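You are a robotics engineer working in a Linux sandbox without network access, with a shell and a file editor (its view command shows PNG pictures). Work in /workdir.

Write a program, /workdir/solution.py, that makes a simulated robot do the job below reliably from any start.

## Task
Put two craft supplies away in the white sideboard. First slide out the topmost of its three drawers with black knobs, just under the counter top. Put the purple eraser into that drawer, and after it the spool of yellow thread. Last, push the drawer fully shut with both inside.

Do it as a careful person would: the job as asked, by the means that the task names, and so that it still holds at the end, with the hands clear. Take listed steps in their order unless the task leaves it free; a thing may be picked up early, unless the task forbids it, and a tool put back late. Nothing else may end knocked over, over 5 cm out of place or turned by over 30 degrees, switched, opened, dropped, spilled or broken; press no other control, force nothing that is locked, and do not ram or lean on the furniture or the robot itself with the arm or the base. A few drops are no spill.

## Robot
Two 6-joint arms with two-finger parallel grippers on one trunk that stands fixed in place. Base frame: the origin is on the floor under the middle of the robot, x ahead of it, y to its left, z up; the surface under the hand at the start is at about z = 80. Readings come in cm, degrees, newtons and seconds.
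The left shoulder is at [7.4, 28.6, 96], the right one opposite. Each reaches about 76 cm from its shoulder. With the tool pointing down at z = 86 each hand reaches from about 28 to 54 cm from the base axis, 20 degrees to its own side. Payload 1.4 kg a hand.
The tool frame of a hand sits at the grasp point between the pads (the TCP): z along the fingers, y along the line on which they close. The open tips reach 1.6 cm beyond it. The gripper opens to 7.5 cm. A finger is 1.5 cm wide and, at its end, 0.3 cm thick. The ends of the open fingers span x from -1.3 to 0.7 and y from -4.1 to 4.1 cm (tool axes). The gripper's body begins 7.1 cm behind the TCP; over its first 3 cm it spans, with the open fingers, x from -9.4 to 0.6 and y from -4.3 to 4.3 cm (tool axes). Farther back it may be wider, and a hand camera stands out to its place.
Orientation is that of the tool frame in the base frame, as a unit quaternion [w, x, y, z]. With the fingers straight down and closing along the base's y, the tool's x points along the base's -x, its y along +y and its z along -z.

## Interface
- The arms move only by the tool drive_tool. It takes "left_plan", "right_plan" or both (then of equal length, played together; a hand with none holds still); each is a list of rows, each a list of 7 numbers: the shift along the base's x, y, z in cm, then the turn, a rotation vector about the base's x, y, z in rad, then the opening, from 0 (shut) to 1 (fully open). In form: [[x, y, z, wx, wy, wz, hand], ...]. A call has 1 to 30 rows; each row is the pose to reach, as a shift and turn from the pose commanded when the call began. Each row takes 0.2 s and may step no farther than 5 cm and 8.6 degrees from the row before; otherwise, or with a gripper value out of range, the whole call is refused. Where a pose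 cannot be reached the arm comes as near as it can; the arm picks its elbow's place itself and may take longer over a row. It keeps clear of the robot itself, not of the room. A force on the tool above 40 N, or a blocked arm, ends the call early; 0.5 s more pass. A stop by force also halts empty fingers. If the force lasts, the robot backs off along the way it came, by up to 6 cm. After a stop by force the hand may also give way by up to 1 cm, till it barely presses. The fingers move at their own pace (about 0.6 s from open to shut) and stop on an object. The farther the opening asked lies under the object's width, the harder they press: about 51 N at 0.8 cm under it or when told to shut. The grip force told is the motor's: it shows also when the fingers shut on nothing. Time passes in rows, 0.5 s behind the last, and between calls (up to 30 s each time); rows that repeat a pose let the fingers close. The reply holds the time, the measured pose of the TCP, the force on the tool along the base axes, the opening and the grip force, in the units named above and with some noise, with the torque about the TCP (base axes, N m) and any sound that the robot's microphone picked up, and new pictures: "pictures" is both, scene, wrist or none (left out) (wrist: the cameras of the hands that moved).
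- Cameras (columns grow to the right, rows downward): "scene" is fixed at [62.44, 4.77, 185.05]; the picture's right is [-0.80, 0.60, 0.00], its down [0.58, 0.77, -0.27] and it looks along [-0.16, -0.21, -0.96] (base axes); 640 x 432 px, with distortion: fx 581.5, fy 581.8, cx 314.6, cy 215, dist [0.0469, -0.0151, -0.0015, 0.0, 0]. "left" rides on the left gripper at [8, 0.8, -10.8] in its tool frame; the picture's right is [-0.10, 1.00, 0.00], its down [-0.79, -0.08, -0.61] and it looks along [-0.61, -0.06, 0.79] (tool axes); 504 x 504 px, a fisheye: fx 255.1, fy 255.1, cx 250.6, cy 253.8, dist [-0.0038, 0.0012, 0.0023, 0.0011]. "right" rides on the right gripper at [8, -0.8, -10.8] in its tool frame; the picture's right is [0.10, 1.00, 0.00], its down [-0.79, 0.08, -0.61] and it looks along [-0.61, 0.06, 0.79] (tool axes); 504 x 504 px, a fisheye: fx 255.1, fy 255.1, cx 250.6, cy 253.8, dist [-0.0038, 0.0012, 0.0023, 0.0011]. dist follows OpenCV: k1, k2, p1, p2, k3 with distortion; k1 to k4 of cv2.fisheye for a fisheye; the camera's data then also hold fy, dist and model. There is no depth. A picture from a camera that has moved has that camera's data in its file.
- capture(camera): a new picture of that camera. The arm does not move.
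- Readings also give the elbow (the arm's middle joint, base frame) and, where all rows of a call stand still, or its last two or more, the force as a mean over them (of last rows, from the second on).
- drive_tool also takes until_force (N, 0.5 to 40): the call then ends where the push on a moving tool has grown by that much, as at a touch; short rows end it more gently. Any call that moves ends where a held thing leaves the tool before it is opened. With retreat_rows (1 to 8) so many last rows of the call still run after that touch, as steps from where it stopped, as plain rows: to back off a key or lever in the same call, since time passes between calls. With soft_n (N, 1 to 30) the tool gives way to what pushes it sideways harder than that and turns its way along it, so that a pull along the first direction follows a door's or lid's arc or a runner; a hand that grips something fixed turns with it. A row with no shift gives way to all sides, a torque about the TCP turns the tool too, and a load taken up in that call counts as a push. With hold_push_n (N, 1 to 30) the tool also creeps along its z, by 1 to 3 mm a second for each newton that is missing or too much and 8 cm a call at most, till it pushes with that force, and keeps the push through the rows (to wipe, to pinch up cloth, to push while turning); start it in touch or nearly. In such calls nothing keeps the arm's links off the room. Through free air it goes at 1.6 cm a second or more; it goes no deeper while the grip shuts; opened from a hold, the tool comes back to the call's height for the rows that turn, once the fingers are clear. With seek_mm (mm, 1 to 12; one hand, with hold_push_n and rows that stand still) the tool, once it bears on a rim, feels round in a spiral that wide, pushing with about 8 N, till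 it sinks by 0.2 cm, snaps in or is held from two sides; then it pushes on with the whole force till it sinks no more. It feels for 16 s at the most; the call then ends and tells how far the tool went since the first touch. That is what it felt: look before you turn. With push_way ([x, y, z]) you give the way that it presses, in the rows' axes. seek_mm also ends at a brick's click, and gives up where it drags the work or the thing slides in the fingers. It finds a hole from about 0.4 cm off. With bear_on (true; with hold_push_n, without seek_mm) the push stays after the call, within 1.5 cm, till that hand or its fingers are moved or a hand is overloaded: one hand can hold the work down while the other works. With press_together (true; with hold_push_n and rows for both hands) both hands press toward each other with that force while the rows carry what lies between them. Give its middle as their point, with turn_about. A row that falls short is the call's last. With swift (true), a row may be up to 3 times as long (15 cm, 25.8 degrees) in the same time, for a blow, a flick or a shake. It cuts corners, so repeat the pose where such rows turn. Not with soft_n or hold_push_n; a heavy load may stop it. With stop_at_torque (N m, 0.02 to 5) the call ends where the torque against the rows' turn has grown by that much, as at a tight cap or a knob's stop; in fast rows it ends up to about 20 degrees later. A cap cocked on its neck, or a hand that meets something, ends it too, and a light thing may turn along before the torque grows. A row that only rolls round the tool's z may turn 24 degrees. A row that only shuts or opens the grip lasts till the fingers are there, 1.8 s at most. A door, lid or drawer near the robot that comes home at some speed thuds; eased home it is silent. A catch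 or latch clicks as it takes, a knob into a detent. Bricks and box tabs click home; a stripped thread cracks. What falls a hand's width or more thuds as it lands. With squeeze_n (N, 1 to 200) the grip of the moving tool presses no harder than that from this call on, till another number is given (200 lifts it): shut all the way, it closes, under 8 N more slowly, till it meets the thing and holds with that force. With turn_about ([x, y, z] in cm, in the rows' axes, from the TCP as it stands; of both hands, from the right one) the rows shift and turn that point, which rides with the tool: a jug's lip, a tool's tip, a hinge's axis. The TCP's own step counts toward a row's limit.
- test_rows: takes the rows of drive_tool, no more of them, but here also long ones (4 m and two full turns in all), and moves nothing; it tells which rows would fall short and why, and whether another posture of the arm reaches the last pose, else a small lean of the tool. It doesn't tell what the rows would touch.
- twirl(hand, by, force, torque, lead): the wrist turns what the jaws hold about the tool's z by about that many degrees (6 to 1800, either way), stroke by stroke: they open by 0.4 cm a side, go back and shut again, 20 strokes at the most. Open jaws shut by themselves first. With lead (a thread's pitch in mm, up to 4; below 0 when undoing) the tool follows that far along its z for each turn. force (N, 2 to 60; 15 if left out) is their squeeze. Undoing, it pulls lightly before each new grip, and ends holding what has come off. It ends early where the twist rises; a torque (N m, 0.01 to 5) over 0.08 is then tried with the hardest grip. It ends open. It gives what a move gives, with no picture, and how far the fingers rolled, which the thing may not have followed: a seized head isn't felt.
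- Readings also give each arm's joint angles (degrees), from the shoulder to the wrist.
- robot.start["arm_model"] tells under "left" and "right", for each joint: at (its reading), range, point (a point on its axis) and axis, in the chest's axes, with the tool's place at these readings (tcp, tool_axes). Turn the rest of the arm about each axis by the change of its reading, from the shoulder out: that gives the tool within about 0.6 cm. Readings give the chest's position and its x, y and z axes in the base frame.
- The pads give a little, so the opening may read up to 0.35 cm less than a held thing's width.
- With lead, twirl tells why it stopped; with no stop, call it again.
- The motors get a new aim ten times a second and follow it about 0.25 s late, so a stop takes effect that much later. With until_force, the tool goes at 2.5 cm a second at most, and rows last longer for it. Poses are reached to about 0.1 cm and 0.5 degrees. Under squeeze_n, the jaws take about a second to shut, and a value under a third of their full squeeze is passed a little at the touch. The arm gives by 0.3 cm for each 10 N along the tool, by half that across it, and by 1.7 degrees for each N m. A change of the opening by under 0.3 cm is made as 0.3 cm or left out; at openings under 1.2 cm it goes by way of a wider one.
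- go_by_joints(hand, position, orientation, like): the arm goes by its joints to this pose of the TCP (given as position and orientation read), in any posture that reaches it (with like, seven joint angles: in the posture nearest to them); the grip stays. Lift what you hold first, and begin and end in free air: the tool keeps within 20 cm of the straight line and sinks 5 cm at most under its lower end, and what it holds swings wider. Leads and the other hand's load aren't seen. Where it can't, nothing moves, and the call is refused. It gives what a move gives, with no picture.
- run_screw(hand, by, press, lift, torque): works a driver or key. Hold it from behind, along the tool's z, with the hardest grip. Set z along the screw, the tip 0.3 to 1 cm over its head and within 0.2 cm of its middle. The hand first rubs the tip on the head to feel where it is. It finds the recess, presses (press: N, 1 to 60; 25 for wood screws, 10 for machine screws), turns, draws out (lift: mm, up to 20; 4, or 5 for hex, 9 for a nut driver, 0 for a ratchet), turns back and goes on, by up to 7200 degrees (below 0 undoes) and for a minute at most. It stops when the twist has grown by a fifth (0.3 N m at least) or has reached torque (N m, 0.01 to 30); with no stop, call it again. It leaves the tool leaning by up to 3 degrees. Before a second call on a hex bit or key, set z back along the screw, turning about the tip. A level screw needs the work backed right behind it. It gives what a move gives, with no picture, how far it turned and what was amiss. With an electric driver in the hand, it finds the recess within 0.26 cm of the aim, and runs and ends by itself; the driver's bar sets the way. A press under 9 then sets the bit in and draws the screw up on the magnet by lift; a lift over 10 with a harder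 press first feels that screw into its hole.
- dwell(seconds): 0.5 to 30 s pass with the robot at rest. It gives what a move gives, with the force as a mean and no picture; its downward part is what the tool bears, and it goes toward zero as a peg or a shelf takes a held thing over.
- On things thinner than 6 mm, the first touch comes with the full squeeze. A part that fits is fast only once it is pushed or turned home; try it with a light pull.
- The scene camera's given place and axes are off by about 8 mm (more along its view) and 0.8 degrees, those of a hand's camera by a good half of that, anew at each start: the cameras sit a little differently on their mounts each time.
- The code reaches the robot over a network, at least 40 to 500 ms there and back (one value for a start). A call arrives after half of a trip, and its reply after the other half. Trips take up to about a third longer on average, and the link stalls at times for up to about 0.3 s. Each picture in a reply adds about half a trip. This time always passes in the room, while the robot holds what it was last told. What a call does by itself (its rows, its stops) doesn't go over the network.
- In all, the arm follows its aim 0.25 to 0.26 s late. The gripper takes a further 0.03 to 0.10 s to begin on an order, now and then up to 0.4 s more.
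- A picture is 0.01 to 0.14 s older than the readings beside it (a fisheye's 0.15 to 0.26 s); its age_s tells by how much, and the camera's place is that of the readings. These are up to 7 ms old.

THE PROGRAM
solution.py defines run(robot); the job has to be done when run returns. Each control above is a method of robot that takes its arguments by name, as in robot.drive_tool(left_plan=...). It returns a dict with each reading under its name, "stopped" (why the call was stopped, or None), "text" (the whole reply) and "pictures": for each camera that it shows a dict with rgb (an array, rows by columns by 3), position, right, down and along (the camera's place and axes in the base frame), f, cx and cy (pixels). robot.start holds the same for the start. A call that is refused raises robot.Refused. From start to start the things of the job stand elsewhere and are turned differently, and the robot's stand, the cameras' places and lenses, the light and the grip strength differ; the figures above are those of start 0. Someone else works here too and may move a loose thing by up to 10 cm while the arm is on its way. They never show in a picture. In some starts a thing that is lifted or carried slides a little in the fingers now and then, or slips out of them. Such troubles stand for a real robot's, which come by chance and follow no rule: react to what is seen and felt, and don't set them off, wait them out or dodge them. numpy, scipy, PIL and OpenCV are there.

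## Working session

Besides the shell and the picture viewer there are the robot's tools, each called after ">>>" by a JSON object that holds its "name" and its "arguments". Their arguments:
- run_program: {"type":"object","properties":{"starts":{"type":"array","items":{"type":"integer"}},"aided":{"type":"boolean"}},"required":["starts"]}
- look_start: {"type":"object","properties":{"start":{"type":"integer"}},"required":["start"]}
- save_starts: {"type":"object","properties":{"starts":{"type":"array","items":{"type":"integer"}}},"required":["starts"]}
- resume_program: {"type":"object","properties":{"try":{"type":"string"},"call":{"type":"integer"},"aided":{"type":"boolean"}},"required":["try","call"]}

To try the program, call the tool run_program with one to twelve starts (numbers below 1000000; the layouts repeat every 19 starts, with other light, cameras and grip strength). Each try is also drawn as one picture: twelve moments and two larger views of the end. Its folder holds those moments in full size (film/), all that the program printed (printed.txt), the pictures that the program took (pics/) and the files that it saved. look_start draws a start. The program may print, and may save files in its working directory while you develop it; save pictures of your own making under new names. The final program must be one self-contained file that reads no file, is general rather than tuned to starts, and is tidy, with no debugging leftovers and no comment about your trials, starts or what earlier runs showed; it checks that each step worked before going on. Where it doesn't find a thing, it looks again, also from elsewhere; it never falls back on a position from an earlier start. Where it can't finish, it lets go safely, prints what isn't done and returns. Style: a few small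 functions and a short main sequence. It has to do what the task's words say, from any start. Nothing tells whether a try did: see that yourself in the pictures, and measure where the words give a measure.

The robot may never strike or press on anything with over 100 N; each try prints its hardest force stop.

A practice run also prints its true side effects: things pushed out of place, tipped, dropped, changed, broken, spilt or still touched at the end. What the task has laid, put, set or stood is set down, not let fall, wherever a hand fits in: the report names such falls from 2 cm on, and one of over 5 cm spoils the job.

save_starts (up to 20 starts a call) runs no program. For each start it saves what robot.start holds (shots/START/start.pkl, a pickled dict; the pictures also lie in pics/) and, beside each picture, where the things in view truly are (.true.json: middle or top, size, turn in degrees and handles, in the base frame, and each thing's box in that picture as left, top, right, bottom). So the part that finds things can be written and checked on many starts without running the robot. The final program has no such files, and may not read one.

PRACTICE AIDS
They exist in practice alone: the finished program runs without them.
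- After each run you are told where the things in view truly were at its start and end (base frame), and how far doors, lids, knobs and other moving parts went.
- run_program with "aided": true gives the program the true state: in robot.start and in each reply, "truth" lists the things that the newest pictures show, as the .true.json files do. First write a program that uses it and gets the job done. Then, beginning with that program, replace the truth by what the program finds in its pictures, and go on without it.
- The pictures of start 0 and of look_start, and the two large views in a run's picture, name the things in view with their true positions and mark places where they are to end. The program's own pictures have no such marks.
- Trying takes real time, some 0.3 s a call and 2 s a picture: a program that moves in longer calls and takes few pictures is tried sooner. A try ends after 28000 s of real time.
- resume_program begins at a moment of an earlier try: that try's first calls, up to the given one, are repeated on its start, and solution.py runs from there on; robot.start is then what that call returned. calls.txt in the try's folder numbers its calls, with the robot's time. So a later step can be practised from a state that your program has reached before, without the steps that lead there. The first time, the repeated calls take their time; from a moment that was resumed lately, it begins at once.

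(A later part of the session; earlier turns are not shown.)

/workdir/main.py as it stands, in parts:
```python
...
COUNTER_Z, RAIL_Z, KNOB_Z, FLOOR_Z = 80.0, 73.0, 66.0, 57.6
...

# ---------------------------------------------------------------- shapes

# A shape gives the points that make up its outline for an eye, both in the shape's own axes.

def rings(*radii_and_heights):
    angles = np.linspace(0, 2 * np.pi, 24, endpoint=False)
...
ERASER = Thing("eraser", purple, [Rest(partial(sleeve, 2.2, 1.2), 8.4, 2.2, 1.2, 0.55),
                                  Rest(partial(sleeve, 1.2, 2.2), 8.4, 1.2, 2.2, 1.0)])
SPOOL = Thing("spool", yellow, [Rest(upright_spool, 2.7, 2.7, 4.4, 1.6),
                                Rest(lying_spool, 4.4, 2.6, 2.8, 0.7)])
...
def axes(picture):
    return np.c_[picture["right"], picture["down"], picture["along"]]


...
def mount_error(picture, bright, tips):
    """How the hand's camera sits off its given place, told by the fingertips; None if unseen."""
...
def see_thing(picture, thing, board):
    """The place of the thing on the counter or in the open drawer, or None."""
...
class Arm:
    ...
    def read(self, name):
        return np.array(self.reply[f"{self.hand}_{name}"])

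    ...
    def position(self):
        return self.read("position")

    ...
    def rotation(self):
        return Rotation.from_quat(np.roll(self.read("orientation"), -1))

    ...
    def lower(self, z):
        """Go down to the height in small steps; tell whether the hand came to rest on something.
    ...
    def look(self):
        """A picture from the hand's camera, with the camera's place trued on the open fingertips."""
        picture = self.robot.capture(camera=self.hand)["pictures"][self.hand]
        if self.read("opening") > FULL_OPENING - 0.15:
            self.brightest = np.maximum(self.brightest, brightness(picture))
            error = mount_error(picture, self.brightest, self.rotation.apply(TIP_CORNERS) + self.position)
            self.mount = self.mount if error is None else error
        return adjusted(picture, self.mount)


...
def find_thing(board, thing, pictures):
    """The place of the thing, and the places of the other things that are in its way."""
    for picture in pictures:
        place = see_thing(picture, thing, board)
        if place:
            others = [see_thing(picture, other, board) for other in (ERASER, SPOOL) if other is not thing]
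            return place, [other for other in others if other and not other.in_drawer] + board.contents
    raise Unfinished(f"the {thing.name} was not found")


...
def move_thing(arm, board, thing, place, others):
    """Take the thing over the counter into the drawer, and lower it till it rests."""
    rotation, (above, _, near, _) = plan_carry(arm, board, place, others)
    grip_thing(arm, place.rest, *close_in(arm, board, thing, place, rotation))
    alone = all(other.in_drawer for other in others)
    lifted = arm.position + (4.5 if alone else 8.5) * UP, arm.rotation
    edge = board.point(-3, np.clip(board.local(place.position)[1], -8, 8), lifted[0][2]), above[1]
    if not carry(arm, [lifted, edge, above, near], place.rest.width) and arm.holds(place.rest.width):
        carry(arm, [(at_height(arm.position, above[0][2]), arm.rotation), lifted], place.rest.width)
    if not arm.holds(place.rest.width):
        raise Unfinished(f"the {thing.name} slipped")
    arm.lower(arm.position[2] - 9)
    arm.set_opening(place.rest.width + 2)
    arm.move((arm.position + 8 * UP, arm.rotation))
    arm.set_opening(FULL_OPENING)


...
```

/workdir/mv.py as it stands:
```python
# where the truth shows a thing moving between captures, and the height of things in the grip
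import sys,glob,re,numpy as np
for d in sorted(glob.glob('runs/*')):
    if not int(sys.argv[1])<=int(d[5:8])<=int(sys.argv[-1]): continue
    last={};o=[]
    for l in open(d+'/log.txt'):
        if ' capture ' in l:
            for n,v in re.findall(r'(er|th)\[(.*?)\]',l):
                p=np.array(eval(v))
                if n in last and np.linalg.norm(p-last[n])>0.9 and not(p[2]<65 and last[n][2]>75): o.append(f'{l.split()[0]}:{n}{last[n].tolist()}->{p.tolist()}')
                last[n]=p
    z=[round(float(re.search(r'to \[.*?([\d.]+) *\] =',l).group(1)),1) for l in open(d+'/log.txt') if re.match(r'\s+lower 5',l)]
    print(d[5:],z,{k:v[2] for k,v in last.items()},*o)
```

>>> {"name": "run_program", "arguments": {"starts": [13,12,18], "aided": true}}

```text
start 13: the program ran to its end; ended at 248 s after 190 calls; force stops 0; side effects: none; picture: runs/023_start13/film.png
truly, at the start (base frame, cm): top sideboard drawer middle [66.9, -31.5, 62.7], slid to 0.0 (shut 0.0, open 40.8); eraser middle [44.5, -32.2, 80.6], turned 143.0 degrees; thread spool middle [61.2, -36.5, 82.2], turned -44.0 degrees; teaspoon middle [43.1, -46.0, 80.7], turned -45.0 degrees; red patch middle [54.8, -33.6, 80.0], its own corners [[58.7, -19.0, 80.0], [39.8, -35.4, 80.0], [51.0, -48.2, 80.0], [69.8, -31.8, 80.0]], 100% lying open; heart pattern middle [25.1, -64.7, 80.0], its own corners [[27.6, -46.7, 80.0], [7.3, -68.4, 80.0], [22.7, -82.7, 80.0], [42.9, -61.0, 80.0]], 100% lying open; bead bowl middle [60.1, -55.8, 82.6], turned -135.0 degrees; lint roller middle [49.9, -61.9, 82.6], turned -45.0 degrees; press dial middle [67.3, -12.1, 85.0], turned to 0.0 degrees (shut 0.0, open 270.0)
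truly, at the end (base frame, cm): top sideboard drawer middle [66.9, -31.5, 62.7], slid to -0.0 (shut 0.0, open 40.8); press dial middle [67.3, -12.1, 85.0], turned to 0.0 degrees (shut 0.0, open 270.0); red patch middle [54.4, -34.0, 80.0], its own corners [[57.4, -19.1, 80.0], [39.6, -36.7, 80.0], [51.5, -48.8, 80.0], [69.3, -31.3, 80.0]], 100% lying open; press power key middle [72.3, -8.0, 83.2], slid to -0.0 (shut 0.0, open 0.2); teaspoon middle [43.1, -46.0, 80.7], turned -45.0 degrees; heart pattern middle [25.1, -64.7, 80.0], its own corners [[27.6, -46.7, 80.0], [7.3, -68.4, 80.0], [22.7, -82.7, 80.0], [42.9, -61.0, 80.0]], 100% lying open; lint roller middle [49.9, -61.9, 82.6], turned -45.0 degrees; bead bowl middle [60.1, -55.8, 82.6], turned -135.0 degrees; heat press middle [92.5, -9.7, 86.7], turned -135.0 degrees
truly, parts that move: top sideboard drawer slides from 0 (shut) to 408 (open) mm: 0 at the start, 0 to 259 on the way, -0 at the end; press dial turns from 0 (shut) to 270 (open) degrees: 0 at the start, 0 to 0 on the way, 0 at the end; press power key slides from 0 (shut) to 2 (open) mm: -0 at the start, -0 to -0 on the way, -0 at the end; middle sideboard drawer slides from 0 (shut) to 408 (open) mm: 0 at the start, 0 to 0 on the way, 0 at the end; small buttons drawer slides from 0 (shut) to 90 (open) mm: 0 at the start, 0 to 0 on the way, 0 at the end
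stow: the eraser slipped
stow: the spool slipped

start 12: the program ran to its end; ended at 268 s after 186 calls; force stops 0; side effects: none; picture: runs/023_start12/film.png
truly, at the start (base frame, cm): top sideboard drawer middle [70.4, -20.9, 62.7], slid to 0.0 (shut 0.0, open 40.8); eraser middle [56.4, -23.5, 80.6], turned 118.0 degrees; thread spool middle [64.5, -24.0, 82.2], turned 129.0 degrees; teaspoon middle [46.7, -35.3, 80.7], turned -45.0 degrees; red patch middle [58.3, -23.0, 80.0], its own corners [[62.2, -8.4, 80.0], [43.3, -24.8, 80.0], [54.5, -37.6, 80.0], [73.4, -21.2, 80.0]], 100% lying open; heart pattern middle [28.6, -54.1, 80.0], its own corners [[31.1, -36.1, 80.0], [10.8, -57.8, 80.0], [26.2, -72.1, 80.0], [46.5, -50.4, 80.0]], 100% lying open; bead bowl middle [63.6, -45.2, 82.6], turned -135.0 degrees; lint roller middle [53.4, -51.3, 82.6], turned -45.0 degrees
truly, at the end (base frame, cm): top sideboard drawer middle [70.4, -20.9, 62.7], slid to -0.0 (shut 0.0, open 40.8); press dial middle [70.8, -1.5, 85.0], turned to 0.0 degrees (shut 0.0, open 270.0); heart pattern middle [28.6, -54.1, 80.0], its own corners [[31.1, -36.1, 80.0], [10.8, -57.8, 80.0], [26.2, -72.1, 80.0], [46.5, -50.4, 80.0]], 100% lying open; red patch middle [58.8, -22.6, 80.1], its own corners [[62.9, -8.2, 80.0], [43.9, -24.5, 80.0], [55.6, -36.9, 80.0], [73.5, -21.6, 80.0]], 100% lying open; press power key middle [75.9, 2.6, 83.2], slid to -0.0 (shut 0.0, open 0.2); teaspoon middle [46.7, -35.3, 80.7], turned -45.0 degrees; lint roller middle [53.4, -51.3, 82.6], turned -45.0 degrees; button middle [49.0, -74.3, 87.2], turned -95.0 degrees; bead bowl middle [63.6, -45.2, 82.6], turned -135.0 degrees; thread spool middle [44.5, -78.6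, 89.2], turned -135.0 degrees; pot lid middle [51.4, -72.2, 83.0], turned -135.0 degrees; heat press middle [96.0, 0.9, 86.7], turned -135.0 degrees; small buttons drawer middle [52.5, -75.0, 88.5], slid to 0.0 (shut 0.0, open 9.0)
truly, parts that move: top sideboard drawer slides from 0 (shut) to 408 (open) mm: 0 at the start, 0 to 253.6 on the way, -0 at the end; small buttons drawer slides from 0 (shut) to 90 (open) mm: 0 at the start, 0 to 0 on the way, 0 at the end; press dial turns from 0 (shut) to 270 (open) degrees: 0 at the start, 0 to 0 on the way, 0 at the end; press power key slides from 0 (shut) to 2 (open) mm: -0 at the start, -0 to -0 on the way, -0 at the end; middle sideboard drawer slides from 0 (shut) to 408 (open) mm: 0 at the start, 0 to 0 on the way, 0 at the end
stow: the eraser slipped
stow: the spool slipped

start 18: the program ran to its end; ended at 294 s after 193 calls; force stops 0; side effects: none; picture: runs/023_start18/film.png
truly, at the start (base frame, cm): top sideboard drawer middle [63.4, -42.1, 62.7], slid to 0.0 (shut 0.0, open 40.8); eraser middle [49.1, -38.8, 80.6], turned 14.0 degrees; thread spool middle [57.8, -47.0, 82.2], turned 94.0 degrees; red patch middle [51.3, -44.2, 80.0], its own corners [[55.1, -29.6, 80.0], [36.3, -46.0, 80.0], [47.4, -58.8, 80.0], [66.3, -42.4, 80.0]], 100% lying open; teaspoon middle [39.6, -56.6, 80.7], turned -45.0 degrees; press dial middle [63.7, -22.7, 85.0], turned to 0.0 degrees (shut 0.0, open 270.0); bead bowl middle [56.6, -66.5, 82.6], turned -135.0 degrees; heart pattern middle [21.6, -75.3, 80.0], its own corners [[24.0, -57.3, 80.0], [3.8, -79.0, 80.0], [19.1, -93.3, 80.0], [39.4, -71.6, 80.0]], 100% lying open; lint roller middle [46.3, -72.5, 82.6], turned -45.0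 degrees
truly, at the end (base frame, cm): top sideboard drawer middle [63.4, -42.1, 62.7], slid to -0.0 (shut 0.0, open 40.8); thread spool middle [67.7, -44.4, 59.0], turned -166.0 degrees; press dial middle [63.7, -22.7, 85.0], turned to 0.0 degrees (shut 0.0, open 270.0); red patch middle [51.3, -44.2, 80.0], its own corners [[55.0, -29.6, 80.0], [36.3, -46.1, 80.0], [47.5, -58.9, 80.0], [66.3, -42.4, 80.0]], 100% lying open; press power key middle [68.8, -18.6, 83.2], slid to -0.0 (shut 0.0, open 0.2); teaspoon middle [39.6, -56.6, 80.7], turned -45.0 degrees; heat press middle [88.9, -20.3, 86.7], turned -135.0 degrees
truly, parts that move: top sideboard drawer slides from 0 (shut) to 408 (open) mm: 0 at the start, 0 to 232 on the way, -0 at the end; press dial turns from 0 (shut) to 270 (open) degrees: 0 at the start, 0 to 0 on the way, 0 at the end; press power key slides from 0 (shut) to 2 (open) mm: -0 at the start, -0 to -0 on the way, -0 at the end; middle sideboard drawer slides from 0 (shut) to 408 (open) mm: 0 at the start, 0 to 0 on the way, 0 at the end
stow: the eraser slipped
stow: the spool slipped
```

```bash
cd /workdir && ls runs/023_start12; cat runs/023_start12/printed.txt; for s in 13 12 18; do echo == $s; awk '/INJECTED/{n++} n>=2' runs/023_start$s/log.txt | sed '/>> shut_drawer/,$d' | grep -E "capture|see_thing|test |heard" | sed 's/ 0\.[0-9]s$//; s/ *see_thing//; s/ F\[.*\]//' | awk '/capture/{if(!seen++)print; printf "\n%s %s:",$1,$3;next}{printf "%s",$0}' | cut -c1-200; echo; done; python mv.py 23 23 | cut -c1-330
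```

```text
calls.txt
film
film.png
log.txt
pics
printed.txt
solution.py
stow: the eraser slipped
stow: the spool slipped
== 13
146 capture right er[44.9, -14.5, 58.1]y-134.0 th[43.6, -12.6, 59.5]y71.0

146 right: spool = P([ 41.76 -12.1   57.41] y20 w2.6 DRAWER) eraser = P([ 43.44 -14.12  57.71] y30 w1.2 DRAWER)
150 right: spool = P([ 41.45 -12.38  57.59] y14 w2.6 DRAWER) eraser = P([ 43.02 -14.2   57.27] y36 w1.2 DRAWER)
154 right: spool = P([ 41.76 -11.95  57.5 ] y19 w2.6 DRAWER) eraser = P([ 43.42 -13.99  57.62] y31 w1.2 DRAWER)
158 right: spool = P([ 41.98 -12.49  57.34] y16 w2.6 DRAWER) eraser = P([ 43.53 -14.17  57.64] y37 w1.2 DRAWER)
162 right: spool = P([ 41.52 -11.    57.77] y15 w2.6 DRAWER) eraser = P([ 43.96 -12.37  56.85] y32 w2.2 DRAWER)
166 right: spool = None eraser = None
170 right: spool = P([ 40.99 -13.06  57.44] y10 w2.6 DRAWER) eraser = None
173 scene: spool = P([ 43.86 -13.39  57.58] y11 w2.6 DRAWER) eraser = None

== 12
143 capture right er[50.0, -1.5, 58.1]y-137.0 th[56.7, 5.3, 59.7]y151.0

143 right: spool = P([57.5   5.07 57.9 ] y0 w2.7r DRAWER) eraser = P([51.8  -1.12 57.56] y42 w2.2 DRAWER)
147 right: spool = P([58.06  6.66 57.76] y0 w2.7r DRAWER) eraser = P([52.3   0.45 57.46] y43 w2.2 DRAWER)
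151 right: spool = P([57.46  5.04 57.92] y0 w2.7r DRAWER) eraser = P([51.69 -1.09 57.54] y44 w2.2 DRAWER)
155 right: spool = P([58.08  6.67 57.93] y-0 w2.7r DRAWER) eraser = P([52.27  0.45 57.55] y42 w2.2 DRAWER)
159 right: spool = P([56.24  3.92 57.89] y0 w2.7r DRAWER) eraser = P([50.86 -1.9  57.38] y43 w2.2 DRAWER)
163 right: spool = P([56.55  3.73 58.06] y0 w2.7r DRAWER) eraser = P([51.07 -2.03 57.35] y42 w2.2 DRAWER)
167 right: spool = P([57.19  7.07 57.93] y0 w2.7r DRAWER) eraser = P([51.4   0.83 57.59] y46 w2.2 DRAWER)
170 scene: spool = None eraser = None

== 18
149 capture right er[43.7, -22.6, 58.1]y45.0 th[51.2, -28.0, 59.0]y-166.0

149 right: spool = P([ 50.96 -28.37  57.07] y97 w2.6 DRAWER) eraser = P([ 42.68 -23.64  57.05] y43 w2.2 DRAWER)
153 right: spool = P([ 50.87 -28.02  57.19] y118 w2.6 DRAWER) eraser = P([ 42.71 -23.37  56.97] y41 w2.2 DRAWER)
157 right: spool = P([ 51.11 -28.11  56.85] y113 w2.6 DRAWER) eraser = P([ 42.67 -23.55  57.02] y43 w2.2 DRAWER)
161 right: spool = P([ 50.9  -28.    57.27] y111 w2.6 DRAWER) eraser = P([ 42.6  -23.47  57.11] y44 w2.2 DRAWER)
165 right: spool = P([ 50.63 -28.3   57.18] y98 w2.6 DRAWER) eraser = P([ 42.39 -23.7   57.19] y44 w2.2 DRAWER)
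169 right: spool = None eraser = None
173 right: spool = P([ 50.66 -28.12  57.51] y106 w2.6 DRAWER) eraser = P([ 42.54 -23.56  57.24] y44 w2.2 DRAWER)
176 scene: spool = P([ 50.87 -28.02  57.44] y114 w2.6 DRAWER) eraser = None

023_start12 [60.3] {'er': np.float64(58.1), 'th': np.float64(59.7)} 56:er[56.4, -23.5, 80.6]->[55.3, -25.2, 80.6] 184:er[50.0, -1.5, 58.1]->[68.0, -19.5, 58.1] 184:th[56.7, 5.3, 59.7]->[74.7, -12.6, 59.7]
023_start13 [59.6] {'er': np.float64(58.1), 'th': np.float64(59.5)} 58:er[44.5, -32.2, 80.6]->[44.5, -34.1, 80.6] 188:er[44.9, -14.5, 58.1]->[63.2, -32.8, 58.1] 188:th[43.6, -12.6, 59.5]->[61.9, -30.9, 59.5]
023_start18 [59.8] {'er': np.float64(58.1), 'th': np.float64(59.0)} 58:er[49.1, -38.8, 80.6]->[49.1, -36.9, 80.6] 191:er[43.7, -22.6, 58.1]->[60.1, -39.0, 58.1] 191:th[51.2, -28.0, 59.0]->[67.7, -44.4, 59.0]
```

```bash
cd /workdir && python - <<'E'
s=open('main.py').read()
s=s.replace("    arm.lower(arm.position[2] - 9)\n","    arm.lower(FLOOR_Z - 3)\n")
s=s.replace('''# ---------------------------------------------------------------- shapes

# A shape gives the points that make up its outline for an eye, both in the shape's own axes.

def rings(''','''# ---------------------------------------------------------------- shapes and colours
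# A shape gives the points that make up its outline for an eye, both in the shape's own axes.
# A colour gives, for each pixel, how pure and how strong it is there.

def rings(''')
open('main.py','w').write(s)
E
python -m pyflakes main.py 2>&1 | head; awk 'length>105{print FILENAME":"NR": "length}' main.py; for n in $(grep -oE "^[A-Z_]+(, [A-Z_]+)* =" main.py | tr -d '=,'); do c=$(grep -cw $n main.py); [ $c -lt 2 ] && echo unused $n; done; for n in $(grep -oE "def [a-z_]+" main.py | cut -c5-); do c=$(grep -cw $n main.py); [ $c -lt 2 ] && echo unused $n; done; wc -l main.py; grep -h -A1 ">> slide_drawer" runs/0{19,20,21,22,23}*/log.txt | grep -oE "op[0-9.]+" | sort | uniq -c; sed -n 1,104p main.py
```

```text
python3.13: No module named pyflakes
main.py:31: 107
main.py:449: 106
main.py:583: 106
unused run
750 main.py
      2 op3.33
      1 op3.35
      1 op3.36
      1 op3.37
      1 op3.38
      2 op3.39
     31 op3.4
      2 op3.41
     25 op3.42
      4 op3.43
      1 op3.44
"""Slide out the sideboard's top drawer, put the eraser and the spool in, and shut it.

Lengths are in cm, angles in degrees. A pose is a pair (position, Rotation) of the TCP.
"""
import itertools
from collections import namedtuple
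from functools import partial

import cv2
import numpy as np
from numpy.linalg import norm
from scipy.optimize import least_squares
from scipy.spatial.distance import cdist
from scipy.spatial.transform import Rotation

UP = np.array([0.0, 0.0, 1.0])

# The sideboard's build, in axes (out, side, up) from the head of the top drawer's knob.
COUNTER_Z, RAIL_Z, KNOB_Z, FLOOR_Z = 80.0, 73.0, 66.0, 57.6
KNOBS = np.array([[0, 0, 0], [0, 0, -23.6], [0, 0, -47.2], [0, 26.9, -0.3], [0, -26.9, -0.3]])
KNOB_WIDTH = 3.5
COUNTER_EDGE, DRAWER_FRONT, DRAWER_HALF_WIDTH = -0.5, -5.3, 17.3
PULL = 27

# The hand, in tool axes.
FULL_OPENING = 7.5
PICK_OPENING = 6.0
TIP_CORNERS = np.array([[0.7, -3.9, 1.6], [0.7, 3.9, 1.6]])
HAND = np.array([[x, side * y, z] for side in (-1, 1) for x, y, z in [
    (0.7, 3.3, 1.6), (-1.3, 3.3, 1.6), (0.7, 3.8, -1), (-1.8, 3.8, -1), (0.6, 6.2, -7), (-9.4, 4.3, -7),
    (-4.4, 6.2, -8), (-12, 3, -17), (9.5, 2.5, -9.5), (9.5, 2.5, -12.5), (9.5, 0, -9.5), (9.5, 0, -12.5)]])
WRIST, WRIST_REACH = np.array([-4.4, 0, -24.0]), 51.0
TRAVEL_Z = 94.0


class Unfinished(Exception):
    """A step could not be done."""


# ---------------------------------------------------------------- shapes and colours
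# A shape gives the points that make up its outline for an eye, both in the shape's own axes.
# A colour gives, for each pixel, how pure and how strong it is there.

def rings(*radii_and_heights):
    angles = np.linspace(0, 2 * np.pi, 24, endpoint=False)
    return np.vstack([np.c_[r * np.cos(angles), r * np.sin(angles), np.full(24, h)]
                      for r, h in radii_and_heights])


def knob_head(eye):
    return rings((KNOB_WIDTH / 2, 0), (1.3, 0.4), (1.3, -0.4))[:, ::-1]


def sleeve(width, height, eye):
    """The eraser's paper sleeve, open at the ends: its top face, and what its sides add."""
    return np.array([[x * reach, y * width, z] for x in (-0.5, 0.5) for y in (-0.5, 0.5)
                     for reach, z in ((3.62, height), (1.81, 0.2))])


def thread(eye):
    """The thread that the nearer flange leaves in sight, with z along the spool from its middle."""
    x, y, _ = rings((1.18, 0))[np.arange(-6, 7)].T
    hidden = (np.sqrt(1.5 ** 2 - y ** 2) - x) * abs(eye[2]) / norm(eye[:2])
    ends = [np.full(len(x), -1.7), np.maximum(1.7 - hidden, -1.7)]
    return turn(bearing(eye)).apply(np.vstack([np.c_[x, y, z * np.sign(eye[2])] for z in ends]))


def upright_spool(eye):
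    return thread(eye - 2.2 * UP) + 2.2 * UP


def lying_spool(eye):
    return thread((eye - 1.4 * UP)[::-1])[:, ::-1] + 1.4 * UP


def purple(r, g, b):
    return np.where((r > 1.05 * g) & (b > 0.8 * r), (b - g) / (b + g + 10), 0), b - g


def yellow(r, g, b):
    return np.where((r > g) & (g > 0.48 * r), (g - 1.5 * b) / (g + b + 10), 0), g - b


# One way a thing can rest: the shape of its coloured part (x along its length), the room that
# the whole may take around that part, and the height of the fingertips in the grip.
Rest = namedtuple("Rest", "shape length width height grip_height")
Thing = namedtuple("Thing", "name colour rests")
Place = namedtuple("Place", "position yaw rest in_drawer")

ERASER = Thing("eraser", purple, [Rest(partial(sleeve, 2.2, 1.2), 8.4, 2.2, 1.2, 0.55),
                                  Rest(partial(sleeve, 1.2, 2.2), 8.4, 1.2, 2.2, 1.0)])
SPOOL = Thing("spool", yellow, [Rest(upright_spool, 2.7, 2.7, 4.4, 1.6),
                                Rest(lying_spool, 4.4, 2.6, 2.8, 0.7)])


def is_round(rest):
    return rest.length == rest.width


# ---------------------------------------------------------------- geometry

def turn(yaw):
    return Rotation.from_euler("z", yaw, degrees=True)
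```

```bash
cd /workdir && python - <<'E'
s=open('main.py').read()
old=s[s.index("# The sideboard's build"):s.index("class Unfinished")]
new='''# The sideboard's build: heights over the floor, and axes (out, side, up) from the top drawer's knob.
COUNTER_Z, RAIL_Z, KNOB_Z, FLOOR_Z = 80.0, 73.0, 66.0, 57.6
KNOBS = np.array([[0, 0, 0], [0, 0, -23.6], [0, 0, -47.2], [0, 26.9, -0.3], [0, -26.9, -0.3]])
KNOB_WIDTH = 3.5
COUNTER_EDGE, DRAWER_FRONT, DRAWER_HALF_WIDTH = -0.5, -5.3, 17.3

# The hand's build, in tool axes: the open fingertips, the corners of fingers, body and camera,
# and the wrist with its reach from the shoulder.
FULL_OPENING = 7.5
TIP_CORNERS = np.array([[0.7, -3.9, 1.6], [0.7, 3.9, 1.6]])
HAND = np.array([[x, side * y, z] for side in (-1, 1) for x, y, z in [
    (0.7, 3.3, 1.6), (-1.3, 3.3, 1.6), (0.7, 3.8, -1), (-1.8, 3.8, -1),
    (0.6, 6.2, -7), (-9.4, 4.3, -7), (-4.4, 6.2, -8), (-12, 3, -17),
    (9.5, 2.5, -9.5), (9.5, 2.5, -12.5), (9.5, 0, -9.5), (9.5, 0, -12.5)]])
WRIST, WRIST_REACH = np.array([-4.4, 0, -24.0]), 51.0

PULL = 27
PICK_OPENING = 6.0
TRAVEL_Z = 94.0


'''
s=s.replace(old,new)
s=s.replace('''            error = mount_error(picture, self.brightest, self.rotation.apply(TIP_CORNERS) + self.position)
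''','''            tips = self.rotation.apply(TIP_CORNERS) + self.position
            error = mount_error(picture, self.brightest, tips)
''')
s=s.replace('''            others = [see_thing(picture, other, board) for other in (ERASER, SPOOL) if other is not thing]
            return place, [other for other in others if other and not other.in_drawer] + board.contents
''','''            other = see_thing(picture, SPOOL if thing is ERASER else ERASER, board)
            return place, board.contents + ([other] if other and not other.in_drawer else [])
''')
open('main.py','w').write(s)
E
cp main.py tmp/main_v8.py; cp main.py solution.py; python -c "import solution"; awk 'length>105' solution.py
```

```text
(no output)
```

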